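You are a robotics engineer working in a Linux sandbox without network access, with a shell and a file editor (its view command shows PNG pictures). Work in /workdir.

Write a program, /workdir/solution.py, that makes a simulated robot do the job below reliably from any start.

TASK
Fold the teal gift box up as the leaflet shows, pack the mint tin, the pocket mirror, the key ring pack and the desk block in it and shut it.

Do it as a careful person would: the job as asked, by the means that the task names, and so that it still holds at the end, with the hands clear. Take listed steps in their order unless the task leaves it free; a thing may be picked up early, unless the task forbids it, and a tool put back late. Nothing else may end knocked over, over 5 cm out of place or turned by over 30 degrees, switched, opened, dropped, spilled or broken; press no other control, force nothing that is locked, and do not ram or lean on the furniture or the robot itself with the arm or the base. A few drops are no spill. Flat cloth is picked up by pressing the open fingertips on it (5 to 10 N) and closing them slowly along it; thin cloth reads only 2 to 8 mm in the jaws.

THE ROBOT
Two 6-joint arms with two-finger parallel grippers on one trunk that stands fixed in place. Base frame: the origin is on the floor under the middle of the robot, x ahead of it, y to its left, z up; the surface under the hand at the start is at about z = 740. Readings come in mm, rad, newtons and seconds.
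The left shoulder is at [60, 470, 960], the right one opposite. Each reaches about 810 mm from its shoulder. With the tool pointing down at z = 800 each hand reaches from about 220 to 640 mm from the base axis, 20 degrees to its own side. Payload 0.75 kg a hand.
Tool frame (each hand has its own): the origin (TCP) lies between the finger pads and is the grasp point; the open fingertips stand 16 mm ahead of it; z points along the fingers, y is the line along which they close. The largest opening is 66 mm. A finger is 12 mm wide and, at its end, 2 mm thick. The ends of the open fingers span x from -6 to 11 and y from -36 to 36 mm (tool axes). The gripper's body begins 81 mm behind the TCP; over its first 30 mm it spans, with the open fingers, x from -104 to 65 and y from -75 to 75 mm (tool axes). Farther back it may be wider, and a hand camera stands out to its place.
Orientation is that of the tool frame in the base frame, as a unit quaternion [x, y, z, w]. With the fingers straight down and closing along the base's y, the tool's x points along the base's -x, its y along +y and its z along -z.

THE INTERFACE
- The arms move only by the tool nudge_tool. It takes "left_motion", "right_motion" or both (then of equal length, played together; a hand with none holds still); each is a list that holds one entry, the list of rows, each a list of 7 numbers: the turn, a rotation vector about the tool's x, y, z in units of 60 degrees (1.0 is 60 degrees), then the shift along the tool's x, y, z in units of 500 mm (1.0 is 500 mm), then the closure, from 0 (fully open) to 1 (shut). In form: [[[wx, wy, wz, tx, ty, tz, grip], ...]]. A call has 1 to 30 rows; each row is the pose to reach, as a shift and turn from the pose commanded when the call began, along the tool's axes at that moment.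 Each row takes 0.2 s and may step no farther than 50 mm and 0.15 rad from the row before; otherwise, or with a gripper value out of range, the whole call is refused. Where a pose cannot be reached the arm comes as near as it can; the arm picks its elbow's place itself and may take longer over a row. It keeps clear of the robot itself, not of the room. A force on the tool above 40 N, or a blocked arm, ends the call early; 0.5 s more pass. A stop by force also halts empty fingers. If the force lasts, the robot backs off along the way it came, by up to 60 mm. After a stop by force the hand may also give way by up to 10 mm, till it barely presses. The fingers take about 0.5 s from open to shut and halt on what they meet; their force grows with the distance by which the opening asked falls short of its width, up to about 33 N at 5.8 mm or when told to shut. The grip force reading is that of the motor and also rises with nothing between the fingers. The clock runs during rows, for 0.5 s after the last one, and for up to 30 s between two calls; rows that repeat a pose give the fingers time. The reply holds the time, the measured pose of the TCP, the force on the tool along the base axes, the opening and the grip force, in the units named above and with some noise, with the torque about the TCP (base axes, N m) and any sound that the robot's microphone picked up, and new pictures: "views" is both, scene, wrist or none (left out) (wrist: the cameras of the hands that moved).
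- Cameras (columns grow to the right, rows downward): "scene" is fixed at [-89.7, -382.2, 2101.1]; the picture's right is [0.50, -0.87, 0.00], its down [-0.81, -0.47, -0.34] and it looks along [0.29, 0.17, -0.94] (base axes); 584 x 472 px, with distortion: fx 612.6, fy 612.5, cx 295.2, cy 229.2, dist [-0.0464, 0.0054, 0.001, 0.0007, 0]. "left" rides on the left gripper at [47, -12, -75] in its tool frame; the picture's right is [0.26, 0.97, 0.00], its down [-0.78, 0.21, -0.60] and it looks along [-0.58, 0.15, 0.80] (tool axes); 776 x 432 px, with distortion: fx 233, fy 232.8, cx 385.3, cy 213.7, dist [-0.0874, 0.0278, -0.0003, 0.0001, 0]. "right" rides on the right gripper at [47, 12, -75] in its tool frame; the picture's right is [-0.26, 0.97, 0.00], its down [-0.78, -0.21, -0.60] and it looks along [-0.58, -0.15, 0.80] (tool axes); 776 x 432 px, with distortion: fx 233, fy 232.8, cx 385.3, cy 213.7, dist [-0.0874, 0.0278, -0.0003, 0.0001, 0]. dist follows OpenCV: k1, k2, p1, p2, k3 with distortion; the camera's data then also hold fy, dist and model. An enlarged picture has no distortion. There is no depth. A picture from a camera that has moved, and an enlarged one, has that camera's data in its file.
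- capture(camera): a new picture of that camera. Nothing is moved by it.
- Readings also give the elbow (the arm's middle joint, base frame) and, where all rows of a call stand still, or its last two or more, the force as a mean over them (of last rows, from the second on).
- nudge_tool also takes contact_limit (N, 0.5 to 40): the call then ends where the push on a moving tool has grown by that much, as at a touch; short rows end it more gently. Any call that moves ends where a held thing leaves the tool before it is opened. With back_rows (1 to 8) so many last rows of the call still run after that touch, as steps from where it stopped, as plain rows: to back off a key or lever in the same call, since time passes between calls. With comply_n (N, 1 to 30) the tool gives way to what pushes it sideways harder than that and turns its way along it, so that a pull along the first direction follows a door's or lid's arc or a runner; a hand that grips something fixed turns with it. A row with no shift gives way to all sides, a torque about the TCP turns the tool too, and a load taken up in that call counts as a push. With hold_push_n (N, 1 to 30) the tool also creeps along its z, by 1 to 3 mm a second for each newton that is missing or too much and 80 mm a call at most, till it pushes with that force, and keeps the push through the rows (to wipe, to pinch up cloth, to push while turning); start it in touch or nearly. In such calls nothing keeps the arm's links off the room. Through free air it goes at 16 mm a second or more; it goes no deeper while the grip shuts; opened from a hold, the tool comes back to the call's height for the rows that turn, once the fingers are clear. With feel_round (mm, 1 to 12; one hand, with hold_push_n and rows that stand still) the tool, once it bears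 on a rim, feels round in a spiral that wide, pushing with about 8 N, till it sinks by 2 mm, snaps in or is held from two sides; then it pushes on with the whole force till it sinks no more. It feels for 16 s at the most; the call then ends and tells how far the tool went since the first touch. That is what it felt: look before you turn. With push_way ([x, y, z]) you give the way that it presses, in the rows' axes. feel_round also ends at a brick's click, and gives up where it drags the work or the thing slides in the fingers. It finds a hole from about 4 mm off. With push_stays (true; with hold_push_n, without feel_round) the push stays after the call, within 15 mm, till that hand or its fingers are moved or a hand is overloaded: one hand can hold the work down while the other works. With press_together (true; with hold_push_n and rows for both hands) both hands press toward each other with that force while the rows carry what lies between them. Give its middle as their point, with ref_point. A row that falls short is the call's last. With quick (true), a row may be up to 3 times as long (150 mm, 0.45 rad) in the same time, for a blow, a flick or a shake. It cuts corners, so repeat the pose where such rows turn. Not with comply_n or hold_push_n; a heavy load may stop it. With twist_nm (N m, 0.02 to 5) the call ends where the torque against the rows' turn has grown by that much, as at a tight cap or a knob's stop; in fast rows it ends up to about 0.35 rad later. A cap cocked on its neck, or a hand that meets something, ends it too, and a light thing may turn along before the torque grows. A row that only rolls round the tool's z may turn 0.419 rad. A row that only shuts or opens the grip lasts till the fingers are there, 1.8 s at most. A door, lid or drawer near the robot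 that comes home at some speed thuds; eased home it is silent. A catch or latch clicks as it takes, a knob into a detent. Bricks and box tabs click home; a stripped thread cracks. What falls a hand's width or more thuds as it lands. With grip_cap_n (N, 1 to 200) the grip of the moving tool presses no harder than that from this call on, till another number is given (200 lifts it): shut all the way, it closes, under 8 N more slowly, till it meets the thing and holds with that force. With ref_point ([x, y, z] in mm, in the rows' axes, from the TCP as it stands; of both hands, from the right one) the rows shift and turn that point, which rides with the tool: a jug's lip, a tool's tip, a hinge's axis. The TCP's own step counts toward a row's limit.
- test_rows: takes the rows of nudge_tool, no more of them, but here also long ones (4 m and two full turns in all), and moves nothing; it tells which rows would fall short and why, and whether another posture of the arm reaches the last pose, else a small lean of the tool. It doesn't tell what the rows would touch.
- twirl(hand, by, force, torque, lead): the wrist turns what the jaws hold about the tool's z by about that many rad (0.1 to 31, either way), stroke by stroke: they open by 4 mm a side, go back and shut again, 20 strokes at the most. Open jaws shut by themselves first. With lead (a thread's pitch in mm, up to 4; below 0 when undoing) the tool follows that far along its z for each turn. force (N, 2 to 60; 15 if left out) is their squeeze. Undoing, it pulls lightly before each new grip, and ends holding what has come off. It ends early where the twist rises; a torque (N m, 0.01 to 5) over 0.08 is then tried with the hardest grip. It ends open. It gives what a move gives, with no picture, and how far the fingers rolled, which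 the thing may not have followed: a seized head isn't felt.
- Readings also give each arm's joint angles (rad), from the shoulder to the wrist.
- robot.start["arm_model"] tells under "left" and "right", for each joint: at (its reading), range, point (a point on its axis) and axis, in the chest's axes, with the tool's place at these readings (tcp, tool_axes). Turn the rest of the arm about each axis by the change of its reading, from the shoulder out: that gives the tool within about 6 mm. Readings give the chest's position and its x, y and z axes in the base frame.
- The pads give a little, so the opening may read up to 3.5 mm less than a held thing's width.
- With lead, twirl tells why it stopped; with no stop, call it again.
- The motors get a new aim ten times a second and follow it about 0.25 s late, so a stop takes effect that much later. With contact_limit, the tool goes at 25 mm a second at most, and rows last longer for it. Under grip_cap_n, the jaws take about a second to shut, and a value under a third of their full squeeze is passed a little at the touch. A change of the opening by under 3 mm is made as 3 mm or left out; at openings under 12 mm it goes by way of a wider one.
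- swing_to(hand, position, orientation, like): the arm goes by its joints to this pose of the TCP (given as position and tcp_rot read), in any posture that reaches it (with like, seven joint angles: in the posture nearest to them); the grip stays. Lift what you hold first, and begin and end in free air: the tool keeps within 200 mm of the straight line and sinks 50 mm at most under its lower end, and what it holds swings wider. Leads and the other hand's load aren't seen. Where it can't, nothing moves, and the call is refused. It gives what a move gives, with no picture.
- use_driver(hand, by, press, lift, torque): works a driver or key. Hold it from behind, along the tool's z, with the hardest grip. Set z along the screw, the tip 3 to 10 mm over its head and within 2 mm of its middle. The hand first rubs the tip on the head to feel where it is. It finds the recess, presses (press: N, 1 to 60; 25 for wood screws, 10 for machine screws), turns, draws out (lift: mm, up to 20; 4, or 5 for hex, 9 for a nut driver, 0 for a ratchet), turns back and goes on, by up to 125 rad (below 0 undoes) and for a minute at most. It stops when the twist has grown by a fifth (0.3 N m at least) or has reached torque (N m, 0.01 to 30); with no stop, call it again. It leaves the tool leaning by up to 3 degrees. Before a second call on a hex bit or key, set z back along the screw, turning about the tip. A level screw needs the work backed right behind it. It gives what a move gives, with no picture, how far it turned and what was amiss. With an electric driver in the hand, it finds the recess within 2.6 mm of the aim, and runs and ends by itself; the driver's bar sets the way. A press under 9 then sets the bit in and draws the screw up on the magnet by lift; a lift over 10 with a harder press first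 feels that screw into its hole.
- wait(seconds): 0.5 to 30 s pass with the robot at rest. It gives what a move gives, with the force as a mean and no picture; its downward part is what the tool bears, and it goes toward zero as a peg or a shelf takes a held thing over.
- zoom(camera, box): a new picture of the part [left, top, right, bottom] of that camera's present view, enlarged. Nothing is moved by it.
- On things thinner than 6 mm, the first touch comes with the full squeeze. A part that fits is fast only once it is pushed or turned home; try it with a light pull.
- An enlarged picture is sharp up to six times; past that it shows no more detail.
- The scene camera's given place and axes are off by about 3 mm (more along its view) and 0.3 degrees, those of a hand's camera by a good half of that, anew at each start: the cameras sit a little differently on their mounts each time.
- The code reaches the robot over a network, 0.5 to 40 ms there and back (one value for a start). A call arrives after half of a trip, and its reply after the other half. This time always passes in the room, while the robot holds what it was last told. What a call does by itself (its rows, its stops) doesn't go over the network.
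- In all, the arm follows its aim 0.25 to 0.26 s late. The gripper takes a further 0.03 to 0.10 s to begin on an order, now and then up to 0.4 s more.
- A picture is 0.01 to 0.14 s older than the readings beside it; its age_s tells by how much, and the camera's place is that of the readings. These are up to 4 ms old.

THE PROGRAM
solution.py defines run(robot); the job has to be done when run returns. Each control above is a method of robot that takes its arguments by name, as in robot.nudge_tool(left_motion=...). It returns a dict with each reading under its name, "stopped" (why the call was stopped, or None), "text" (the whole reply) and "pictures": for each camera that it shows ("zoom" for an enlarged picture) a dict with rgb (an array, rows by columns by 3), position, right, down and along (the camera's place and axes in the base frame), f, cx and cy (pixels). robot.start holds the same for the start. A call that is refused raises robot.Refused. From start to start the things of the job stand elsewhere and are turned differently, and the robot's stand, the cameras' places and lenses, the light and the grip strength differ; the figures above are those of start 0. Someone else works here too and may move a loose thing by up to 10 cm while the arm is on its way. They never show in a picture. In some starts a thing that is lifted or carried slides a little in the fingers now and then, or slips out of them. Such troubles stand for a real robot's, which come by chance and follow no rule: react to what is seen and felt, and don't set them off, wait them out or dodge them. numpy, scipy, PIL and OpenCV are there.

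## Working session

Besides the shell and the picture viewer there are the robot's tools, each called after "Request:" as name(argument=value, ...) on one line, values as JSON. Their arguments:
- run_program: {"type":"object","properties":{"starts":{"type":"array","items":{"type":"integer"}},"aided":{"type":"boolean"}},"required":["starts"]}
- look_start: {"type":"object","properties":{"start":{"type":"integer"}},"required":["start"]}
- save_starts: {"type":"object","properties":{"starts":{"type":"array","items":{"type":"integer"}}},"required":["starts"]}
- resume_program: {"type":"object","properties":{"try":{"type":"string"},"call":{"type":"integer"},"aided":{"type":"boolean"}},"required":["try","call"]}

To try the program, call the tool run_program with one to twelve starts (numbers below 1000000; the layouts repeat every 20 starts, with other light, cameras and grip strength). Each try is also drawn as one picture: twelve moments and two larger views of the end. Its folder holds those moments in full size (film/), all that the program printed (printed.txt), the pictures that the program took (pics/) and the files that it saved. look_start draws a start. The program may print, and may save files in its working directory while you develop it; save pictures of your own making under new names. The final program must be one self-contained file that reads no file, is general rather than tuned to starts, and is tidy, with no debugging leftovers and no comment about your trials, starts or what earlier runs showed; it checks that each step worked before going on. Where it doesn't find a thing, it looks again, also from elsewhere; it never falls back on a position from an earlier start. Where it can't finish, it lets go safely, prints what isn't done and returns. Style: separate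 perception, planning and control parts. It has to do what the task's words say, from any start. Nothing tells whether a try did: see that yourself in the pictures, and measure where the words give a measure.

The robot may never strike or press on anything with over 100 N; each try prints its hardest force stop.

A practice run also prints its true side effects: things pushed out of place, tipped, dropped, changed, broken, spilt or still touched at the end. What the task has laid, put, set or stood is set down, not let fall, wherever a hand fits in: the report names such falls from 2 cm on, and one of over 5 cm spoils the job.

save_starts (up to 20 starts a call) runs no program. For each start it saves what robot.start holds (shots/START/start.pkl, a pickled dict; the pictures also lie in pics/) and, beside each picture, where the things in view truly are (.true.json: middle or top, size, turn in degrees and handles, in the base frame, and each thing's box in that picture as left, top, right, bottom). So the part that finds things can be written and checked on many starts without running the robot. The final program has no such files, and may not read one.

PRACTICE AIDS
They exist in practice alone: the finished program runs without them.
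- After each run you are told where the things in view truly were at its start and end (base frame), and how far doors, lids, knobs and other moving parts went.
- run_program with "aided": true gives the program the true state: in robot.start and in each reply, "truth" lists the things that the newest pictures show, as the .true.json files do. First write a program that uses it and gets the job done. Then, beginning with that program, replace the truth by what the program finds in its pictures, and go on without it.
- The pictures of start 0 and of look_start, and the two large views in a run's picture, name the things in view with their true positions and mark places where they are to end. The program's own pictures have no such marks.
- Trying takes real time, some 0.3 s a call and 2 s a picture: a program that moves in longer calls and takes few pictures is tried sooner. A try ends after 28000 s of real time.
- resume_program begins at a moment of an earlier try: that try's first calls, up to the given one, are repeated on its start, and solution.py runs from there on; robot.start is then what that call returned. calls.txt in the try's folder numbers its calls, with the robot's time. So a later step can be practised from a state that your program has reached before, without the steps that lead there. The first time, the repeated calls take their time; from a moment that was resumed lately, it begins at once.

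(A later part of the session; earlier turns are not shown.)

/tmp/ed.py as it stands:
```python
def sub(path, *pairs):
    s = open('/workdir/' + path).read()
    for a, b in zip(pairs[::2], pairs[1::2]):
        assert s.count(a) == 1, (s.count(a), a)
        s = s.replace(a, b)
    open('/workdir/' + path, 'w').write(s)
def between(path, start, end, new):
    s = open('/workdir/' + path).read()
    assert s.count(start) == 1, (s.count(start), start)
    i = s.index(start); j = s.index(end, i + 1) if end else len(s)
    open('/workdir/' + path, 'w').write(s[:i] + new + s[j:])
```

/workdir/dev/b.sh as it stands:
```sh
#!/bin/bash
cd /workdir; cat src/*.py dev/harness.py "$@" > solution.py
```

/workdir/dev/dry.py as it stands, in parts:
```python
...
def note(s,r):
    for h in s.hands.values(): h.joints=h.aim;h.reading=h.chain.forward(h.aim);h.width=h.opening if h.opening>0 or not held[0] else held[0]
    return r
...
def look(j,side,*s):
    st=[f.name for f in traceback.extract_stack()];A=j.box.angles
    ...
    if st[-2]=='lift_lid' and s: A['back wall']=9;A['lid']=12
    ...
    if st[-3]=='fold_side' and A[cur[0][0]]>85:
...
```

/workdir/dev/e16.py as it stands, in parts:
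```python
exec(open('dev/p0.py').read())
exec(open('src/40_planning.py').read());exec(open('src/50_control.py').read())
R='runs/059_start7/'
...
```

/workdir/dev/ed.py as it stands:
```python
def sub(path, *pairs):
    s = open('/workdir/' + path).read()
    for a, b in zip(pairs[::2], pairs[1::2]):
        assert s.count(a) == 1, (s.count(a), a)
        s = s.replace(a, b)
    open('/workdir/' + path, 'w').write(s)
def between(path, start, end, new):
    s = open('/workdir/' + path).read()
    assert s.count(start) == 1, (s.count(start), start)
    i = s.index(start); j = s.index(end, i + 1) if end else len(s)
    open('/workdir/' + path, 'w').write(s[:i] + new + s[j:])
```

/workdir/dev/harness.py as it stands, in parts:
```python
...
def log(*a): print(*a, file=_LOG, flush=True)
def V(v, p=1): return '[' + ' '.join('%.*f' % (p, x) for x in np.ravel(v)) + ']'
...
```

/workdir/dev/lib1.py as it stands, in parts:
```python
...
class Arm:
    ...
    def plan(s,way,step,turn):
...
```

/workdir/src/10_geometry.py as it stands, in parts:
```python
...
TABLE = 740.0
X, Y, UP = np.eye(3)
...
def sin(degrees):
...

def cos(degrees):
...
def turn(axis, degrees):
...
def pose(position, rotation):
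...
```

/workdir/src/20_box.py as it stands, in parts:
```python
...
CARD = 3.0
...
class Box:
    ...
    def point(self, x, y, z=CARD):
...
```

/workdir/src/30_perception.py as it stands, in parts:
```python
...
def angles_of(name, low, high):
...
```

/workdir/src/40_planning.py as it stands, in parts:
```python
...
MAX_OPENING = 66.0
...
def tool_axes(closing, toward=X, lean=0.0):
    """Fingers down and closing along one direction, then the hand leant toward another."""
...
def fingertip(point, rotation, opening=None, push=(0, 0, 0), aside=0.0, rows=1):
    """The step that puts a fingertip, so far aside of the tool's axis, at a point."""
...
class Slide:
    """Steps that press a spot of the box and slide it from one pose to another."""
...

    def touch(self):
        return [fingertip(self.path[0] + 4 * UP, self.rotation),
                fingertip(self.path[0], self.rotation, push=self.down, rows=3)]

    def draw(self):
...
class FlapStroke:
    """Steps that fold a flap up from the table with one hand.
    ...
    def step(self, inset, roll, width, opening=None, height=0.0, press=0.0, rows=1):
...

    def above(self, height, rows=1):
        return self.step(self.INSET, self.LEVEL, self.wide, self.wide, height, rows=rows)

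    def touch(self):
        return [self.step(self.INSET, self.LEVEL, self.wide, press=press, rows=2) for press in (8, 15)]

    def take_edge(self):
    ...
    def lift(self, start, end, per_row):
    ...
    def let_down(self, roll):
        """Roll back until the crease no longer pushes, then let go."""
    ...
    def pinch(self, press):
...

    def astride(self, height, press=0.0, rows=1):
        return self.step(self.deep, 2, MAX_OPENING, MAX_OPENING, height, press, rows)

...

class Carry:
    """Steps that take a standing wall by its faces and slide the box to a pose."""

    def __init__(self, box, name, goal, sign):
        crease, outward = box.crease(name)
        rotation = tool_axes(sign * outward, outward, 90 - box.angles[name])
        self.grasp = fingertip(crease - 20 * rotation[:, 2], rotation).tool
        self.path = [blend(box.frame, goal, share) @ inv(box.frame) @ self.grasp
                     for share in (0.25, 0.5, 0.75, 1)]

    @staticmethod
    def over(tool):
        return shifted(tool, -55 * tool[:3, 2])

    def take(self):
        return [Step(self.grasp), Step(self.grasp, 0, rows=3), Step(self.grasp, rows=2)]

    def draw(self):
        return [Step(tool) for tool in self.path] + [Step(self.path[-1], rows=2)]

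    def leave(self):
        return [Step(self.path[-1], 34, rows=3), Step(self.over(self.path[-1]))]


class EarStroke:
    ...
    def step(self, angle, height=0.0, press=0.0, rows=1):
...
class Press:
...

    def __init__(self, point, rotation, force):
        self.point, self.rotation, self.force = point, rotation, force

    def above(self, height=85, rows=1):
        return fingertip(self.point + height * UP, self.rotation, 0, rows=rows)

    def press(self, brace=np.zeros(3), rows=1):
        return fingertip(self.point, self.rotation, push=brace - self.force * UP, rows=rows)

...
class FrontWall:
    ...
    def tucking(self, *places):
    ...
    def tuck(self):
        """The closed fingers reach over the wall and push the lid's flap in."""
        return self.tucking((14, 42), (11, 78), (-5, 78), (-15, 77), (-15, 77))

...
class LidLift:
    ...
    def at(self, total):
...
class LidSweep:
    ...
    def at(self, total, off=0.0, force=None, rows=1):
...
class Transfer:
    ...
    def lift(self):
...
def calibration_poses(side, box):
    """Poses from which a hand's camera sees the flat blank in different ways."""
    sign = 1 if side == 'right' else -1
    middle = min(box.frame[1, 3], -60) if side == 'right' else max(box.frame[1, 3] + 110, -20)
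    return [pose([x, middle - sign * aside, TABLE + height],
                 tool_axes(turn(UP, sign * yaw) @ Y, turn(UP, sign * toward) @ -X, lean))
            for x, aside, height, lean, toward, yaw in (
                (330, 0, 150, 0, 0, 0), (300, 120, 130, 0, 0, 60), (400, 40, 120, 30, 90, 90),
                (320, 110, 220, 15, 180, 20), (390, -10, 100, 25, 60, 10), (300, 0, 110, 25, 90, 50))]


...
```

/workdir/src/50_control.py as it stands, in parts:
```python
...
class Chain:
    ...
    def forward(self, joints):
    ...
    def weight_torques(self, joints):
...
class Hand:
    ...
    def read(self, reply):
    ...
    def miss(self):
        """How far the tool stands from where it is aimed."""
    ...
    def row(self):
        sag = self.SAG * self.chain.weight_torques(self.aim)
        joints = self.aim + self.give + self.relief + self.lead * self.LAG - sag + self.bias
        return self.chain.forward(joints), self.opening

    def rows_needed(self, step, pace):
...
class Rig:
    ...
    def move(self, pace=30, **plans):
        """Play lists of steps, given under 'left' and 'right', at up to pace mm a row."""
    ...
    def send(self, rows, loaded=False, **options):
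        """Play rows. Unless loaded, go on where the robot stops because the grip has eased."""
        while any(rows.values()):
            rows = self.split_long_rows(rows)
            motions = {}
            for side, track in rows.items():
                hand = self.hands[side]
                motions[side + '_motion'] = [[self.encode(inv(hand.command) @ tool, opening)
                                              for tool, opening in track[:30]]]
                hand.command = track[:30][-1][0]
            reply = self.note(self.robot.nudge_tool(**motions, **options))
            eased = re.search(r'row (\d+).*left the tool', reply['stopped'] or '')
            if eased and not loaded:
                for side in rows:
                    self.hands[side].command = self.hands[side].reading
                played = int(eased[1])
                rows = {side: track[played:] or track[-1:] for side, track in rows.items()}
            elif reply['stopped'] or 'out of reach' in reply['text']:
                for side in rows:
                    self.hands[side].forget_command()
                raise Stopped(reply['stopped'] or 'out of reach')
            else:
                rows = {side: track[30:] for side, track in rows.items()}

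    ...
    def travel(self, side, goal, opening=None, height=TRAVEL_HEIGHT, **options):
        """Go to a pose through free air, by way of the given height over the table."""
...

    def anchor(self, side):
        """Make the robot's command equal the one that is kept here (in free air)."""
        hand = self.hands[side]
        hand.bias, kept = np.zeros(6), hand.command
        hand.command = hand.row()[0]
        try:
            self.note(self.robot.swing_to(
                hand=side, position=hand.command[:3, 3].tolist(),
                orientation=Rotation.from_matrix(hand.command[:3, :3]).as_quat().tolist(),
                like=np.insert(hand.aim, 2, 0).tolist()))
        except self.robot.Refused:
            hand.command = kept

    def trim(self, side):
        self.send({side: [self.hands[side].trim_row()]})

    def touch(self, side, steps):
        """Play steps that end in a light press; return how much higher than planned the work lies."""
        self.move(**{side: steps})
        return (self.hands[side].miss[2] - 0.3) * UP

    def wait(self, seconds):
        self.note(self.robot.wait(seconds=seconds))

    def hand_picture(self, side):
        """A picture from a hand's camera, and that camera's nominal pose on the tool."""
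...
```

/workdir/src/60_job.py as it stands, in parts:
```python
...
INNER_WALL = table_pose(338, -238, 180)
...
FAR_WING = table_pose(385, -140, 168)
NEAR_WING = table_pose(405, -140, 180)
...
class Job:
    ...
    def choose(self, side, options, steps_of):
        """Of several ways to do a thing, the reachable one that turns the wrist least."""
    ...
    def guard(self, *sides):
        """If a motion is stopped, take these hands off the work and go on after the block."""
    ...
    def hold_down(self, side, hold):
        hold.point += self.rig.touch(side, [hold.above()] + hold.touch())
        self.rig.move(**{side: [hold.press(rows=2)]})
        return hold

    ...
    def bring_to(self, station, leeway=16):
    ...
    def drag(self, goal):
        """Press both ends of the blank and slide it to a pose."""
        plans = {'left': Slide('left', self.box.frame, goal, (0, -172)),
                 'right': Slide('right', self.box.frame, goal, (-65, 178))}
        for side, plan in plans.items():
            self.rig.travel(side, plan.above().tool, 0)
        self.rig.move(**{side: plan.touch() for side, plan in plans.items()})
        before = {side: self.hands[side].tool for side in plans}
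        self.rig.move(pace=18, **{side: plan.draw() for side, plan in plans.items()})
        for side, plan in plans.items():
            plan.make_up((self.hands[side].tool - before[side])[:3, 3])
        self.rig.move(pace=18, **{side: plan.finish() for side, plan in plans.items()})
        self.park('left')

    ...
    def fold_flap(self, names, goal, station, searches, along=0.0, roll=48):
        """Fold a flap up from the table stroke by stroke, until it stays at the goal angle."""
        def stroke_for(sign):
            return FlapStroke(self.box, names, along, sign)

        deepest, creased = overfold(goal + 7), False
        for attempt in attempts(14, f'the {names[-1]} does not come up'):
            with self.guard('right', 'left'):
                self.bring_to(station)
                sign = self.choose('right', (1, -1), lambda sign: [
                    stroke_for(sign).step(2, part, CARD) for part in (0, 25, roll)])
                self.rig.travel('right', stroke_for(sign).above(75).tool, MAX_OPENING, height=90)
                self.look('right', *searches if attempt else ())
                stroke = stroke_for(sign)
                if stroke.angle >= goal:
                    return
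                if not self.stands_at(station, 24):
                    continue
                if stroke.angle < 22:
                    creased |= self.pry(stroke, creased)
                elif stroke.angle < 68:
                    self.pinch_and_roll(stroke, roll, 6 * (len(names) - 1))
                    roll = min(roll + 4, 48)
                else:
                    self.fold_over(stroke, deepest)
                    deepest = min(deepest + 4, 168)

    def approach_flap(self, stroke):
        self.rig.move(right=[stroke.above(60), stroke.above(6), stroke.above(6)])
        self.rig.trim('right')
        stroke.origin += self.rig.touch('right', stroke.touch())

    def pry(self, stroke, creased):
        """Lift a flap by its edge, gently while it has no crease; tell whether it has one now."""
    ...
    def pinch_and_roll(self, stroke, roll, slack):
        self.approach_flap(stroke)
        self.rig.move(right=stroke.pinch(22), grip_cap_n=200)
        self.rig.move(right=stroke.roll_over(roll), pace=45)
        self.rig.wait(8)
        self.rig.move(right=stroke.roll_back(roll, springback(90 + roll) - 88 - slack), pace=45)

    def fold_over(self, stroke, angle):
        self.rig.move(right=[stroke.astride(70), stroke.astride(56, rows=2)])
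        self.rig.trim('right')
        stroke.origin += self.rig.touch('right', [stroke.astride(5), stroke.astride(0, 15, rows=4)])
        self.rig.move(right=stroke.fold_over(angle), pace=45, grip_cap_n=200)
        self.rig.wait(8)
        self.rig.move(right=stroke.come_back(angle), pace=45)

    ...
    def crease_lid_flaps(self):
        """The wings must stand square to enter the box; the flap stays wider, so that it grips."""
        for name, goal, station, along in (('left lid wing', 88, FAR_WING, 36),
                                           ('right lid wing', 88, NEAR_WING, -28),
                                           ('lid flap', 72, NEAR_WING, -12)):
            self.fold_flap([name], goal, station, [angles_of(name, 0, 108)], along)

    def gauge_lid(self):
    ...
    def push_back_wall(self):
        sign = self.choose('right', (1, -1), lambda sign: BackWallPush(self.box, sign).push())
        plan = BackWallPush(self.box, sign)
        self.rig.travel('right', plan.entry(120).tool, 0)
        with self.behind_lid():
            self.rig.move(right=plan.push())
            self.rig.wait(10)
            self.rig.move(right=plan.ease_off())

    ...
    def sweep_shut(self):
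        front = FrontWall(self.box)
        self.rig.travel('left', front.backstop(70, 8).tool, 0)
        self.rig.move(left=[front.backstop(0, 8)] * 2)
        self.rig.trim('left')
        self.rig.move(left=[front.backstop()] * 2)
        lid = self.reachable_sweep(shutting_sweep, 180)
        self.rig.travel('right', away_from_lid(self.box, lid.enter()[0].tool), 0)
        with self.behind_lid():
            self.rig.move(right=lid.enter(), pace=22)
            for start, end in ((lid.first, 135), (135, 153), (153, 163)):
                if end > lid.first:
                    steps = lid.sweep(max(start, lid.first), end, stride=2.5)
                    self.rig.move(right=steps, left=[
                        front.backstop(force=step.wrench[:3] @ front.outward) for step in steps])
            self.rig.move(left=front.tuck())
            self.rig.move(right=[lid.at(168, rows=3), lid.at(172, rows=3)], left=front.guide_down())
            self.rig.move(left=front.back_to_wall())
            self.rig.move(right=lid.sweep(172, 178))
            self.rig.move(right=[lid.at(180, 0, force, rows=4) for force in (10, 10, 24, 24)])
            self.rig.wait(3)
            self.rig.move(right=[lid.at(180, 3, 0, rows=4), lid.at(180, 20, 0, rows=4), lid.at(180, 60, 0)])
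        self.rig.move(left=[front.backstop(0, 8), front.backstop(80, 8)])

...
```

```bash
cd /workdir && cat > /tmp/e1.py <<'E'
exec(open('/workdir/dev/ed.py').read())
P='src/40_planning.py'; J='src/60_job.py'; C='src/50_control.py'
# fold-over as its own stroke
between(P,"    def astride(self, height","class Carry:",'''
class FoldOver(FlapStroke):
    """Steps that fold a standing flap far over, so that it stays upright.

    The fingers come down astride the flap, the inner tip as far inside the
    crease as the opening allows, and the outer one closes over it.
    """

    def __init__(self, box, names, along, sign):
        super().__init__(box, names, along, sign)
        self.inset = min(self.deep, MAX_OPENING - 8 - self.reach)

    def above(self, height, press=0.0, rows=1):
        return self.step(self.inset, 2, MAX_OPENING, MAX_OPENING, height, press, rows)

    def leaning(self, angle, press, rows):
        roll = float(np.clip(angle - 84, 2, 44))
        radius = self.deep if angle - roll < 90 else (self.inset * sin(roll) + 1) / sin(angle - roll)
        width = min(self.inset * cos(roll) + radius * cos(angle - roll) + 0.5, MAX_OPENING)
        return self.step(self.inset, roll, width, width, press=press, rows=rows)

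    def fold(self, angle):
        return ([self.above(0, 30, rows=2)]
                + [self.leaning(part, 30, 2 if part < 125 else 4)
                   for part in np.linspace(self.angle, angle, 11)])

    def come_back(self, angle):
        steps = [self.leaning(part, np.interp(part, [95, angle], [12, 24]), 2)
                 for part in np.linspace(angle, 85, 8)]
        return ([step._replace(opening=min(step.opening + 8, MAX_OPENING)) for step in steps]
                + [self.above(0, 10, rows=2), self.above(5, rows=2), self.above(75)])


''')
sub(P,'''    def above(self, height, rows=1):
        return self.step(self.INSET, self.LEVEL, self.wide, self.wide, height, rows=rows)

    def touch(self):
        return [self.step(self.INSET, self.LEVEL, self.wide, press=press, rows=2) for press in (8, 15)]
''','''    def above(self, height, press=0.0, rows=1):
        return self.step(self.INSET, self.LEVEL, self.wide, self.wide, height, press, rows)
''',
'''    def __init__(self, point, rotation, force):
        self.point, self.rotation, self.force = point, rotation, force

    def above(self, height=85, rows=1):
        return fingertip(self.point + height * UP, self.rotation, 0, rows=rows)
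''','''    def __init__(self, origin, rotation, force):
        self.origin, self.rotation, self.force = origin, rotation, force

    def above(self, height=85, press=0.0, rows=1):
        return fingertip(self.origin + height * UP, self.rotation, 0, -press * UP, rows=rows)
''',
"fingertip(self.point, self.rotation, push=brace","fingertip(self.origin, self.rotation, push=brace",
'''    def touch(self):
        return [self.above(4), fingertip(self.point, self.rotation, push=-13 * UP, rows=4)]

''','',
"return self.tucking((14, 42), (11, 78), (-5, 78), (-15, 77), (-15, 77))","return self.tucking((16, 42), (17, 81), (-5, 80), (-15, 77), (-15, 77))",
'''    return [pose([x, middle - sign * aside, TABLE + height],
                 tool_axes(turn(UP, sign * yaw) @ Y, turn(UP, sign * toward) @ -X, lean))
            for x, aside, height, lean, toward, yaw in (
                (330, 0, 150, 0, 0, 0), (300, 120, 130, 0, 0, 60), (400, 40, 120, 30, 90, 90),
                (320, 110, 220, 15, 180, 20), (390, -10, 100, 25, 60, 10), (300, 0, 110, 25, 90, 50))]
''','''    places = [(330, 0, 150, 0, 0, 0), (300, 120, 130, 0, 0, 60), (400, 40, 120, 30, 90, 90),
              (320, 110, 220, 15, 180, 20), (390, -10, 100, 25, 60, 10), (300, 0, 110, 25, 90, 50)]
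    if side == 'right':
        places += [(340, 250, 100, 0, 0, 80), (400, 270, 100, 0, 0, 0)]
    return [pose([x, middle - sign * aside, TABLE + height],
                 tool_axes(turn(UP, sign * yaw) @ Y, turn(UP, sign * toward) @ -X, lean))
            for x, aside, height, lean, toward, yaw in places]
''')
between(C,"    def touch(self, side, steps):","    def wait(",'''    def touch_down(self, side, plan):
        """Feel for the work in two light presses, and shift the plan to the height found."""
        for press in (4, 15):
            self.move(**{side: [plan.above(0, press, rows=3)]})
            plan.origin = plan.origin + (self.hands[side].miss[2] - 0.3) * UP

''')
sub(C,'''                for side in rows:
                    self.hands[side].command = self.hands[side].reading
                played''','''                for side in rows:
                    self.hands[side].command = self.hands[side].reading
                    self.set_command(side, self.hands[side].joints)
                played''',
'''        sag = self.SAG * self.chain.weight_torques(self.aim)
        joints = self.aim + self.give + self.relief + self.lead * self.LAG - sag + self.bias
        return self.chain.forward(joints), self.opening
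''','''        return self.unsagged(self.aim, self.give + self.relief + self.lead * self.LAG + self.bias), self.opening

    def unsagged(self, joints, lead=0.0):
        return self.chain.forward(joints + lead - self.SAG * self.chain.weight_torques(joints))
''')
between(C,"    def anchor(self, side):","    def trim(",'''    def anchor(self, side):
        hand = self.hands[side]
        hand.bias = np.zeros(6)
        self.set_command(side, hand.aim, hand.lead * hand.LAG)

    def set_command(self, side, joints, lead=0.0):
        """Rows count from the robot's last command, which a stop leaves unknown: give it a known one."""
        hand = self.hands[side]
        command = hand.unsagged(joints, lead)
        with contextlib.suppress(self.robot.Refused):
            self.note(self.robot.swing_to(
                hand=side, position=command[:3, 3].tolist(),
                orientation=Rotation.from_matrix(command[:3, :3]).as_quat().tolist(),
                like=np.insert(joints, 2, 0).tolist()))
            hand.command = command

''')
sub(J,'''        hold.point += self.rig.touch(side, [hold.above()] + hold.touch())
''','''        self.rig.move(**{side: [hold.above(), hold.above(6)]})
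        self.rig.touch_down(side, hold)
''',
'''        plans = {'left': Slide('left', self.box.frame, goal, (0, -172)),
''','''        nearer = np.clip((self.box.point(0, -172)[0] + goal[0, 3]) / 2 - 345, -60, 45)
        plans = {'left': Slide('left', self.box.frame, goal, (nearer, -172)),
''',
'''                if stroke.angle < 22:
                    creased |= self.pry(stroke, creased)
                elif stroke.angle < 68:''','''                if stroke.angle < 27:
                    creased |= self.pry(stroke, creased)
                elif stroke.angle < 66:''',
"self.fold_over(stroke, deepest)","self.fold_over(FoldOver(self.box, names, along, sign), deepest)",
'''        self.rig.move(right=[stroke.above(60), stroke.above(6), stroke.above(6)])
        self.rig.trim('right')
        stroke.origin += self.rig.touch('right', stroke.touch())
''','''        self.rig.move(right=[stroke.above(62), stroke.above(trim_height), stroke.above(trim_height)])
        self.rig.trim('right')
        self.rig.move(right=[stroke.above(6)]) if trim_height > 20 else None
        self.rig.touch_down('right', stroke)
''',
"def approach_flap(self, stroke):","def approach_flap(self, stroke, trim_height=10):",
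'''        self.rig.move(right=[stroke.astride(70), stroke.astride(56, rows=2)])
        self.rig.trim('right')
        stroke.origin += self.rig.touch('right', [stroke.astride(5), stroke.astride(0, 15, rows=4)])
        self.rig.move(right=stroke.fold_over(angle), pace=45, grip_cap_n=200)
''','''        self.rig.move(right=[stroke.above(70), stroke.above(56, rows=2)])
        self.rig.trim('right')
        self.rig.move(right=[stroke.above(8)])
        self.rig.touch_down('right', stroke)
        self.rig.move(right=stroke.fold(angle), pace=45, grip_cap_n=200)
''',
'''        self.rig.move(right=[stroke.above(62), stroke.above(trim_height), stroke.above(trim_height)])
        self.rig.trim('right')
        self.rig.move(right=[stroke.above(6)]) if trim_height > 20 else None
''','''        self.rig.move(right=[stroke.above(60), stroke.above(10), stroke.above(10)])
        self.rig.trim('right')
''',
"def approach_flap(self, stroke, trim_height=10):","def approach_flap(self, stroke):",
"stroke.pinch(22)","stroke.pinch(20)",
'''        for name, goal, station, along in (('left lid wing', 88, FAR_WING, 36),
                                           ('right lid wing', 88, NEAR_WING, -28),
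                                           ('lid flap', 72, NEAR_WING, -12)):
            self.fold_flap([name], goal, station, [angles_of(name, 0, 108)], along)
''','''        for name, goal, station, along, roll in (('left lid wing', 88, FAR_WING, 36, 48),
                                                 ('right lid wing', 88, NEAR_WING, -28, 48),
                                                 ('lid flap', 65, NEAR_WING, -12, 40)):
            self.fold_flap([name], goal, station, [angles_of(name, 0, 108)], along, roll)
''',
'''            self.rig.wait(3)
            self.rig.move(right=[lid.at(180, 3''','''            self.rig.wait(10)
            self.rig.move(right=[lid.at(180, 3''')
E
python3 /tmp/e1.py && grep -n "\.point\b" src/60_job.py | grep -v box.point; cat dev/dry.py | head -60
```

```text
# kinematic dry run of solution.py with a toy world.  usage: dry.py START | runs/NNN/ck_x.pkl
import sys,pickle,os,json,traceback,numpy as np
arg=sys.argv[1];ck=None if arg.isdigit() else os.path.abspath(arg);os.makedirs('/tmp/dry',exist_ok=True);os.chdir('/tmp/dry')
g={'DRY':ck};exec(open('/workdir/solution.py').read(),g);s0=arg if not ck else str(int(ck.split('start')[1].split('/')[0])%20)
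start=pickle.load(open(f'/workdir/shots/{s0}/start.pkl','rb'));T={t['name']:t for t in json.load(open(f'/workdir/shots/{s0}/pics/000_scene.true.json'))['things']}
if ck: start['time_s']=1
Job=g['Job'];Sight=g['Sight'];sim=[0]
class R:
    Refused=KeyError
    def __getattr__(s,n):
        def f(**k):
            for key in ('left_motion','right_motion'):
                if key in k: rows=np.array(k[key][0]);assert len(rows)<=30 and np.isfinite(rows).all()
            sim[0]+=k.get('seconds',0)+(len(rows)*.2+.5 if n=='nudge_tool' else 0)
            return {'stopped':None,'text':'','pictures':{},'time_s':sim[0]}
        return f
r=R();r.start=start;held=[None];lo={}
def note(s,r):
    for h in s.hands.values(): h.joints=h.aim;h.reading=h.chain.forward(h.aim);h.width=h.opening if h.opening>0 or not held[0] else held[0]
    return r
g['Rig'].note=note
def after(name,f):
    o=getattr(Job,name)
    def w(j,*a,**k):
        x=o(j,*a,**k);f(j,*a);return x
    w.__name__=name;setattr(Job,name,w)
cur=[None];o_ff=Job.fold_flap
def ff(j,names,*a,**k): cur[0]=names;return o_ff(j,names,*a,**k)
Job.fold_flap=ff
def setf(a): return lambda j,*_:j.box.angles.update({cur[0][-1]:a})
after('pry',setf(30));after('pinch_and_roll',setf(78));after('fold_over',setf(90))
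def up(**k): return lambda j,*_:j.box.angles.update({n.replace('_',' '):v for n,v in k.items()})
after('press_tabs',up(front_wall=90,wall_top=84,inner_wall=95));after('push_back_wall',up(back_wall=47,lid=25));after('sweep_shut',up(back_wall=90,lid=90))
def look(j,side,*s):
    st=[f.name for f in traceback.extract_stack()];A=j.box.angles
    if 'raise_front' in st and 'get_under_front' not in st and 'fold_flap' not in st and 'carry' not in st: A['front wall']=50
    if st[-2]=='lift_lid' and s: A['back wall']=9;A['lid']=12
    if st[-2]=='push_ear': n=list(s[0][0])[0];A[n]+=12
    if st[-3]=='fold_side' and A[cur[0][0]]>85:
        for n in s[1][0]: A[n]=-22
Job.look=look
def gauge(j): j.box.angles.update({'back wall':9,'lid':12} if j.box.lid_angle<5 else {'back wall':20,'lid':28})
Job.gauge_lid=gauge
def find_blank(j):
    j.box.frame=g['table_pose'](*T['teal gift box']['centre'][:2],T['teal gift box']['yaw'])
    for side,other in (('right','left'),('left','right')):
        j.park(other)
        for p in g['calibration_poses'](side,j.box):
            with j.guard(side): j.rig.travel(side,p,66,height=0)
Job.find_blank=find_blank
Job.hand_view=lambda j,s:None;Job.scene_view=lambda j,*a,**k:None
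g['find_items']=lambda *a:{n:Sight(1,*T[n]['centre'][:2],T[n]['yaw']) if n in T else Sight(1,400,150,0) for n in g['ITEMS']}
def near(v,n,s,*a,**k): held[0]=g['ITEMS'][n].width;return s
g['find_item_near']=near
done=set()
after('transfer',lambda j,n,s:done.add(n))
def packed(j,n,v): held[0]=None;return n in done
Job.is_packed=packed
Job.stages=None
if 'dry_hook' in g: g['dry_hook'](globals())
```

```bash
cd /workdir && cat > dev/x2.py <<'E'
def ang(job):
    R = job.rig.robot; R.truth = {}
    if 'DRY' in globals(): return 0, ''
    job.rig.hand_picture('right'); T = R.truth; h = job.hands['right']
    g = lambda n: T[n]['now'] if n in T else -99
    return g('wall top') + g('inner wall'), 'fw%.1f wt%.1f iw%.1f w%.1f s%.0f F%.0f e%s' % (g('front wall'), g('wall top'), g('inner wall'), h.width, h.squeeze, h.force[2], V(h.miss))
def trial(job, inset, level, plan):
    names = ['wall top', 'inner wall']
    job.bring_to(INNER_WALL)
    sf = lambda sign: FlapStroke(job.box, names, 0, sign)
    sign = job.choose('right', (1, -1), lambda sign: [sf(sign).step(2, part, CARD) for part in (0, 25, 34)])
    job.rig.travel('right', sf(sign).above(75).tool, MAX_OPENING, height=90); job.look('right')
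    FlapStroke.INSET, FlapStroke.LEVEL = inset, level
    st = sf(sign); job.approach_flap(st); log('TRIAL', inset, level)
    job.rig.move(right=st.take_edge(), grip_cap_n=10); log('   edge', ang(job)[1])
    job.rig.move(right=st.lift(level, 3, 2)); log('   3', ang(job)[1]); last = 3
    for end, per, sq, pause in plan:
        job.rig.move(right=st.lift(last, end, per), pace=45, grip_cap_n=sq); last = end
        if pause: job.rig.wait(pause)
        log('   %d' % end, ang(job)[1])
        if job.hands['right'].squeeze < 3: break
    job.rig.move(right=st.let_down(last), pace=45); job.rig.wait(2); a, t = ang(job); log('   end', t)
    return a
def exp(job):
    plan = [(6, 1.5, 17, 0), (10, 1.5, 17, 2), (14, 1, 18, 0), (17, 1, 18, 2), (21, 1, 19, 0), (26, 1, 19, 0), (33, 1, 19, 0), (47, 1.2, 19, 6)]
    for inset, level in TRIALS:
        with job.guard('right'):
            if trial(job, inset, level, plan) > 8: break
TRIALS = [(5, -2.5), (5, -4), (-2.5, -2.5), (-2.5, -4)]
def stages(job):
    S = [f for _, f in job.steps()]
    e = lambda: exp(job); e.__name__ = 'exp'
    return S[:4] + [e]
E
dev/b.sh dev/x2.py && python3 dev/dry.py runs/064_start0/ck_fold_ears.pkl | tail -3
```

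```text
runs/064_start0/ck_fold_ears.pkl sim 70 ['resumed /workdir/runs/064_start0/ck_fold_ears.pkl\n', 'TRIAL 5 -2.5\n', '   edge \n', '   3 \n']
```

Request:
resume_program(try="064_start0", call=262, aided=true)

```text
start 0: the program ran to its end; ended at 589 s after 39 calls; force stops 0; side effects: none; picture: runs/065_start0/film.png
truly, at the start (base frame, mm): teal gift box middle [296.0, -215.0, 741.0], turned -175.0 degrees; mint tin middle [404.0, 89.0, 752.0], turned 54.0 degrees; teal gift box inside top [296.0, -217.0, 743.0], turned -175.0 degrees; pocket mirror middle [372.0, 216.0, 752.0], turned 71.0 degrees; key ring pack middle [323.0, 151.0, 752.0], turned 48.0 degrees; desk block middle [453.0, 151.0, 752.0], turned 47.0 degrees; teal gift box front wall middle [285.0, -89.0, 741.0], turned to -0.0 degrees (shut 90.0, open 0.0); teal gift box wall top middle [283.0, -60.0, 741.0], turned to -0.0 degrees (shut 90.0, open 0.0); order tray middle [388.0, 152.0, 744.0], turned 51.0 degrees; teal gift box left front ear middle [406.0, -77.0, 741.0], turned to -0.0 degrees (shut 90.0, open 0.0); teal gift box inner wall middle [280.0, -33.0, 741.0], turned to 0.0 degrees (shut 90.0, open 0.0); teal gift box left side middle [417.0, -204.0, 741.0], turned to 0.0 degrees (shut 90.0, open 0.0); teal gift box right front ear middle [164.0, -99.0, 741.0], turned to -0.0 degrees (shut 90.0, open 0.0); teal gift box right side middle [175.0, -226.0, 741.0], turned to 0.0 degrees (shut 90.0, open 0.0); teal gift box back wall middle [307.0, -341.0, 741.0], turned to -0.0 degrees (shut 90.0, open 0.0); teal gift box left back ear middle [428.0, -330.0, 741.0], turned to 0.0 degrees (shut 90.0, open 0.0)
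truly, at the end (base frame, mm): teal gift box middle [328.0, -251.0, 742.0], turned 179.0 degrees; mint tin middle [404.0, 89.0, 752.0], turned 54.0 degrees; teal gift box inside top [328.0, -253.0, 743.0], turned 179.0 degrees; pocket mirror middle [372.0, 216.0, 752.0], turned 71.0 degrees; key ring pack middle [323.0, 151.0, 752.0], turned 48.0 degrees; desk block middle [453.0, 151.0, 752.0], turned 47.0 degrees; teal gift box inner wall middle [330.0, -69.0, 748.0], turned to 14.5 degrees (shut 90.0, open 0.0); teal gift box wall top middle [330.0, -96.0, 742.0], turned to -0.3 degrees (shut 90.0, open 0.0); teal gift box front wall middle [329.0, -124.0, 742.0], turned to -0.0 degrees (shut 90.0, open 0.0); teal gift box left front ear middle [398.0, -148.0, 768.0], turned to 80.1 degrees (shut 90.0, open 0.0); teal gift box right front ear middle [261.0, -151.0, 768.0], turned to 87.1 degrees (shut 90.0, open 0.0); teal gift box left side middle [426.0, -252.0, 767.0], turned to 88.1 degrees (shut 90.0, open 0.0); teal gift box right side middle [231.0, -250.0, 767.0], turned to 87.6 degrees (shut 90.0, open 0.0); order tray middle [388.0, 152.0, 744.0], turned 51.0 degrees; white printed t-shirt middle [436.0, 415.0, 764.0], its own corners (two of the hem, then the upper outer ends) [[429.0, 445.0, 741.0], [417.0, 423.0, 741.0], [460.0, 366.0, 741.0], [356.0, 431.0, 747.0]], the middle of its top edge [497.0, 416.0, 750.0], 23% lying open; teal gift box left back ear middle [398.0, -359.0, 767.0], turned to 71.8 degrees (shut 90.0, open 0.0)
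truly, parts that move: teal gift box front wall turns from 90 (shut) to 0 (open) degrees: -0 at the start, -0.1 to 0.5 on the way, -0 at the end; teal gift box wall top turns from 90 (shut) to 0 (open) degrees: -0 at the start, -1.3 to 11.3 on the way, -0.3 at the end; teal gift box left front ear turns from 90 (shut) to 0 (open) degrees: -0 at the start, -50 to 138.1 on the way, 80.1 at the end; teal gift box inner wall turns from 90 (shut) to 0 (open) degrees: 0 at the start, 0 to 29.5 on the way, 14.5 at the end; teal gift box left side turns from 90 (shut) to 0 (open) degrees: 0 at the start, 0 to 152.4 on the way, 88.1 at the end; teal gift box right front ear turns from 90 (shut) to 0 (open) degrees: -0 at the start, -57.8 to 150.1 on the way, 87.1 at the end; teal gift box right side turns from 90 (shut) to 0 (open) degrees: 0 at the start, 0 to 154.3 on the way, 87.6 at the end; teal gift box back wall turns from 90 (shut) to 0 (open) degrees: -0 at the start, -0 to 1.2 on the way, -0 at the end
```

```bash
cd /workdir; cut -c1-130 runs/065_start0/out.txt
```

```text
resumed /workdir/runs/064_start0/ck_fold_ears.pkl
t538 c265 r [373 -215 179] e[9.4 6.3 0.9] z-1.4 [69, 467] lfe=84(80!)
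t550 c271 r [339 -237 180] e[9.8 5.9 0.8] z-1.0 [131, 408] 
TRIAL 5 -2.5
   edge fw-0.1 wt0.8 iw0.0 w59.4 s10 F30 e[1.3 -0.7 0.4]
   3 fw-0.1 wt3.6 iw3.2 w59.2 s9 F31 e[1.2 -0.6 0.5]
   6 fw-0.1 wt5.2 iw5.2 w59.0 s15 F30 e[1.1 -0.9 0.3]
   10 fw-0.1 wt7.6 iw7.8 w58.8 s14 F29 e[0.9 -1.1 0.6]
   14 fw-0.1 wt9.6 iw9.9 w58.2 s16 F29 e[0.8 -1.0 0.4]
   17 fw-0.1 wt11.3 iw11.9 w58.0 s16 F30 e[0.7 -0.9 0.6]
   21 fw-0.1 wt9.0 iw15.4 w50.2 s19 F27 e[-0.0 0.9 -0.9]
   26 fw-0.1 wt8.6 iw21.2 w50.0 s17 F25 e[-0.2 1.2 -0.9]
   33 fw-0.1 wt7.6 iw29.5 w49.6 s17 F25 e[-0.3 1.6 -1.4]
   47 fw0.0 wt-1.3 iw14.5 w42.0 s0 F15 e[-2.2 0.5 -5.4]
   end fw-0.0 wt-0.3 iw14.5 w66.0 s0 F1 e[0.3 -0.3 -0.4]
CKPT exp call 301 t 589 wall 161 cpu 3
DONE
end wall 161
```

```bash
cd /workdir && python3 - <<'E'
exec(open('dev/ed.py').read())
between('dev/x2.py','def trial(job','def stages','''def trial(job, inset, level, press, plan):
    names = ['wall top', 'inner wall']
    job.bring_to(INNER_WALL)
    sf = lambda sign: FlapStroke(job.box, names, 0, sign)
    sign = job.choose('right', (1, -1), lambda sign: [sf(sign).step(2, part, CARD) for part in (0, 25, 34)])
    job.rig.travel('right', sf(sign).above(75).tool, MAX_OPENING, height=90); job.look('right')
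    FlapStroke.INSET, FlapStroke.LEVEL = inset, level
    st = sf(sign); job.approach_flap(st); log('TRIAL', inset, level, press)
    job.rig.move(right=st.take_edge() + st.lift(level, 3, 2), grip_cap_n=10); log('   3', ang(job)[1]); last = 3
    st.press = press
    for end, per, sq, pause in plan:
        job.rig.move(right=st.lift(last, end, per), pace=45, grip_cap_n=sq); last = end
        if pause: job.rig.wait(pause)
        log('   %d' % end, ang(job)[1])
        if job.hands['right'].squeeze < 3: break
    job.rig.move(right=st.let_down(last), pace=45)
def exp(job):
    plan = [(10, 1.5, 17, 0), (15, 1, 18, 0)]
    for t in TRIALS:
        with job.guard('right'): trial(job, *t, plan)
TRIALS = [(5, -2.5, 33), (5, -2.5, 28), (5, -2.5, 24), (5, -1, 33), (5, -4, 33), (5, -4, 28), (8, -2.5, 33), (-2.5, -2.5, 33), (-2.5, -4, 33), (-2.5, -2.5, 28)]
''')
E
dev/b.sh dev/x2.py && python3 dev/dry.py runs/064_start0/ck_fold_ears.pkl | tail -3
```

```text
runs/064_start0/ck_fold_ears.pkl sim 138 ['resumed /workdir/runs/064_start0/ck_fold_ears.pkl\n', 'TRIAL 5 -2.5 33\n', '   3 \n', '   10 \n']
```

Request:
resume_program(try="064_start0", call=262, aided=true)

```text
start 0: the program ran to its end; ended at 721 s after 152 calls; force stops 0; side effects: none; picture: runs/066_start0/film.png
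truly, at the start (base frame, mm): teal gift box middle [296.0, -215.0, 741.0], turned -175.0 degrees; mint tin middle [404.0, 89.0, 752.0], turned 54.0 degrees; teal gift box inside top [296.0, -217.0, 743.0], turned -175.0 degrees; pocket mirror middle [372.0, 216.0, 752.0], turned 71.0 degrees; key ring pack middle [323.0, 151.0, 752.0], turned 48.0 degrees; desk block middle [453.0, 151.0, 752.0], turned 47.0 degrees; teal gift box front wall middle [285.0, -89.0, 741.0], turned to -0.0 degrees (shut 90.0, open 0.0); teal gift box wall top middle [283.0, -60.0, 741.0], turned to -0.0 degrees (shut 90.0, open 0.0); order tray middle [388.0, 152.0, 744.0], turned 51.0 degrees; teal gift box left front ear middle [406.0, -77.0, 741.0], turned to -0.0 degrees (shut 90.0, open 0.0); teal gift box inner wall middle [280.0, -33.0, 741.0], turned to 0.0 degrees (shut 90.0, open 0.0); teal gift box left side middle [417.0, -204.0, 741.0], turned to 0.0 degrees (shut 90.0, open 0.0); teal gift box right front ear middle [164.0, -99.0, 741.0], turned to -0.0 degrees (shut 90.0, open 0.0); teal gift box right side middle [175.0, -226.0, 741.0], turned to 0.0 degrees (shut 90.0, open 0.0); teal gift box back wall middle [307.0, -341.0, 741.0], turned to -0.0 degrees (shut 90.0, open 0.0); teal gift box left back ear middle [428.0, -330.0, 741.0], turned to 0.0 degrees (shut 90.0, open 0.0)
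truly, at the end (base frame, mm): teal gift box middle [330.0, -267.0, 742.0], turned -179.0 degrees; mint tin middle [404.0, 89.0, 752.0], turned 54.0 degrees; teal gift box inside top [330.0, -269.0, 743.0], turned -179.0 degrees; pocket mirror middle [372.0, 216.0, 752.0], turned 71.0 degrees; key ring pack middle [323.0, 151.0, 752.0], turned 48.0 degrees; desk block middle [453.0, 151.0, 752.0], turned 47.0 degrees; teal gift box inner wall middle [327.0, -84.0, 743.0], turned to 2.5 degrees (shut 90.0, open 0.0); teal gift box wall top middle [328.0, -112.0, 742.0], turned to 1.4 degrees (shut 90.0, open 0.0); teal gift box front wall middle [328.0, -140.0, 742.0], turned to -0.0 degrees (shut 90.0, open 0.0); teal gift box left front ear middle [397.0, -163.0, 768.0], turned to 79.7 degrees (shut 90.0, open 0.0); teal gift box right front ear middle [260.0, -169.0, 768.0], turned to 86.6 degrees (shut 90.0, open 0.0); teal gift box right side middle [233.0, -269.0, 767.0], turned to 87.6 degrees (shut 90.0, open 0.0); teal gift box left side middle [428.0, -265.0, 767.0], turned to 87.0 degrees (shut 90.0, open 0.0); order tray middle [388.0, 152.0, 744.0], turned 51.0 degrees; white printed t-shirt middle [436.0, 415.0, 764.0], its own corners (two of the hem, then the upper outer ends) [[429.0, 445.0, 741.0], [417.0, 423.0, 741.0], [460.0, 366.0, 741.0], [356.0, 431.0, 747.0]], the middle of its top edge [497.0, 416.0, 750.0], 23% lying open; teal gift box right back ear middle [261.0, -375.0, 768.0], turned to 72.5 degrees (shut 90.0, open 0.0)
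truly, parts that move: teal gift box front wall turns from 90 (shut) to 0 (open) degrees: -0 at the start, -0.1 to 0.1 on the way, -0 at the end; teal gift box wall top turns from 90 (shut) to 0 (open) degrees: -0 at the start, -0 to 11.6 on the way, 1.4 at the end; teal gift box left front ear turns from 90 (shut) to 0 (open) degrees: -0 at the start, -0 to 80.3 on the way, 79.7 at the end; teal gift box inner wall turns from 90 (shut) to 0 (open) degrees: 0 at the start, -0.2 to 15.5 on the way, 2.5 at the end; teal gift box left side turns from 90 (shut) to 0 (open) degrees: 0 at the start, 0 to 88.1 on the way, 87 at the end; teal gift box right front ear turns from 90 (shut) to 0 (open) degrees: -0 at the start, -0 to 87.2 on the way, 86.6 at the end; teal gift box right side turns from 90 (shut) to 0 (open) degrees: 0 at the start, 0 to 87.6 on the way, 87.6 at the end; teal gift box back wall turns from 90 (shut) to 0 (open) degrees: -0 at the start, -0.2 to -0 on the way, -0.1 at the end
```

```bash
cd /workdir; grep -v "^t[0-9]" runs/066_start0/out.txt | sed 's/fw-*0\.[0-9] //; s/ e\[.*//' | awk '/TRIAL/{printf "\n%s %s %s:", $2,$3,$4; next} {printf " |%s", $0}' | sed 's/   */ /g' | cut -c1-200
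```

```text
 |resumed /workdir/runs/064_start0/ck_fold_ears.pkl
5 -2.5 33: | 3 wt3.7 iw3.3 w59.4 s10 F28 | 10 wt7.4 iw7.6 w58.8 s15 F28 | 15 wt10.2 iw10.7 w58.4 s16 F28
5 -2.5 28: | 3 wt3.9 iw3.5 w57.0 s8 F28 | 10 wt7.4 iw7.5 w56.6 s15 F24 | 15 wt10.2 iw10.5 w56.2 s17 F23
5 -2.5 24: | 3 wt4.1 iw3.6 w60.2 s8 F34 | 10 wt8.0 iw7.7 w59.6 s15 F23 | 15 wt10.8 iw10.8 w59.2 s16 F23
5 -1 33: | 3 wt3.2 iw3.0 w62.0 s9 F34 | 10 wt7.3 iw7.5 w61.6 s15 F33 | 15 wt10.3 iw10.8 w61.0 s16 F33
5 -4 33: | 3 wt4.1 iw3.8 w54.6 s8 F26 | 10 wt7.4 iw7.7 w54.2 s15 F24 | 15 wt9.8 iw10.5 w54.0 s16 F24
5 -4 28: | 3 wt5.1 iw4.6 w55.6 s8 F25 | 10 wt8.5 iw8.6 w55.2 s15 F19 | 15 wt9.1 iw12.7 w50.8 s16 F19
8 -2.5 33: | 3 wt4.8 iw4.2 w61.8 s8 F28 | 10 wt8.8 iw8.7 w61.2 s15 F26 | 15 wt11.6 iw12.0 w60.8 s16 F28
-2.5 -2.5 33: | 3 wt1.4 iw5.5 w51.6 s8 F30 | 10 wt3.9 iw10.4 w51.2 s15 F31 | 15 wt6.3 iw13.1 w51.2 s16 F30
-2.5 -4 33: | 3 wt0.4 iw7.5 w49.2 s8 F29 | 10 wt2.3 iw12.7 w48.8 s16 F26 | 15 wt4.4 iw15.5 w48.8 s16 F27
-2.5 -2.5 28: | 3 wt1.8 iw5.9 w52.8 s8 F32 | 10 wt5.3 iw9.8 w52.4 s16 F26 | 15 wt7.9 iw12.3 w52.2 s16 F28 |CKPT exp call 414 t 721 wall 519 cpu 9 |DONE |end wall 519
```

```bash
cd /workdir
grep -h "near\|STOP c7" runs/064_start13/out.txt | cut -c1-100; awk '{c=substr($1,2)+0; if (c>721 && c<730) print}' runs/064_start13/trace.txt | cut -c1-110; for s in 4 6 7 10 13 17; do echo -n "$s: "; grep -h " near " runs/064_start$s/out.txt | sed 's/.*near //' | tr '\n' ' '; grep "pack/transfer" runs/064_start$s/trace.txt | awk '$NF ~ /s[5-9]|s1[0-9]/ {printf "%s ", $(NF-1)}' | tr -d w | awk '{for(i=1;i<=NF;i+=4) printf "%s/%s ", $i, $(i+3)}'; echo; done; grep -l "left hand): the held" runs/064*/out.txt; grep -h "left hand): the held" runs/064*/out.txt | cut -c1-40; for s in 4 6 7 10 13 17; do grep "packed?"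 runs/064_start$s/out.txt | tail -1 | sed 's/packed? //g; s/  */ /g'; done
```

```text
CKPT fold_near_side call 180 t 355 wall 952 cpu 28
  c723 near pock 0.66 [8 -6 10]
  STOP c726 ['pack', 'transfer'] the pocket mirror is not in the fingers
  c748 near pock 0.72 [8 -5 9]
  c762 near desk 0.68 [9 -5 -3]
  c776 near mint 0.68 [10 -5 0]
  c790 near key  0.60 [9 -6 -2]
c722 transfer/travel l e[0.6 -0.1 1.8] F[0 -0 1] w65.9 s0
c724 pack/transfer l e[1.4 1.1 3.2] F[-3 2 1] w65.9 s0
c725 transfer/trim l e[-0.2 0.8 -0.2] F[-4 2 1] w65.9 s0
c726 pack/transfer l e[1.6 -1.8 -0.2] F[-1 2 3] w0.0 s19
c727 guard/withdraw l e[-1.2 -0.9 -2.1] F[-1 -0 -3] w0.0 s19
c728 guard/withdraw l e[-1.3 -0.7 -1.2] F[4 -2 -2] w0.0 s19
4: pock 0.65 [-5 2 10] desk 0.58 [0 0 -2] mint 0.66 [1 1 0] key  0.59 [-4 0 0] 54.3/54.3 45.4/45.4 43.4/43.4 41.2/41.2 
6: pock 0.64 [2 5 13] desk 0.59 [1 4 -1] mint 0.68 [-1 5 2] key  0.60 [-1 6 2] 54.7/54.7 45.5/45.5 43.5/43.5 41.2/41.2 
7: pock 0.66 [-4 -5 -6] desk 0.71 [-2 -5 2] mint 0.60 [-4 -6 -3] key  0.64 [-4 -6 0] 54.7/54.7 45.4/45.4 43.5/43.5 41.0/41.0 
10: pock 0.61 [0 0 -7] desk 0.69 [1 -1 1] mint 0.61 [2 -1 0] key  0.64 [2 -1 1] 54.6/54.6 45.6/45.6 43.5/43.5 41.1/41.1 
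13: pock 0.66 [8 -6 10] pock 0.72 [8 -5 9] desk 0.68 [9 -5 -3] mint 0.68 [10 -5 0] key  0.60 [9 -6 -2] 0.0/55.0 55.0/45.6 45.6/43.3 43.3/41.0 41.0/ 
17: pock 0.63 [1 -2 -3] desk 0.67 [1 -3 -1] mint 0.59 [1 -2 1] key  0.59 [-3 -1 0] 54.1/54.1 45.4/45.4 43.4/43.4 41.1/41.1 
runs/064_start13/out.txt
runs/064_start17/out.txt
runs/064_start4/out.txt
runs/064_start6/out.txt
  TEXT 369 ['stopped in row 1 (left hand
  TEXT 315 ['stopped in row 30 (left han
  TEXT 362 ['stopped in row 30 (left han
  TEXT 395 ['stopped in row 30 (left han
 pock 0.72 [-30 27] true [-31 27 11] desk 0.38 [40 28] true [39 29 11] mint 0.52 [-37 -51] true [-37 -49 11] key 0.41 [40 -45] true [37 -39 11]
 pock 0.81 [-37 19] true [-38 19 11] desk 0.38 [39 29] true [39 29 11] mint 0.52 [-40 -46] true [-42 -47 11] key 0.41 [53 -43] true [38 -43 11]
 pock 0.83 [-34 22] true [-35 23 11] desk 0.37 [38 29] true [38 29 11] mint 0.53 [-41 -50] true [-41 -50 11] key 0.41 [39 -47] true [37 -41 11]
 pock 0.77 [-33 29] true [-34 30 11] desk 0.38 [38 31] true [38 33 11] mint 0.50 [-41 -48] true [-42 -47 11] key 0.43 [36 -35] true [36 -40 11]
 pock 0.77 [-33 23] true [-33 25 11] desk 0.38 [40 30] true [41 32 11] mint 0.52 [-36 -46] true [-37 -45 11] key 0.41 [39 -49] true [39 -42 11]
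 pock 0.83 [-34 21] true [-35 22 11] desk 0.38 [37 14] true [37 30 11] mint 0.50 [-38 -49] true [-38 -47 11] key 0.41 [39 -44] true [39 -38 11]
```

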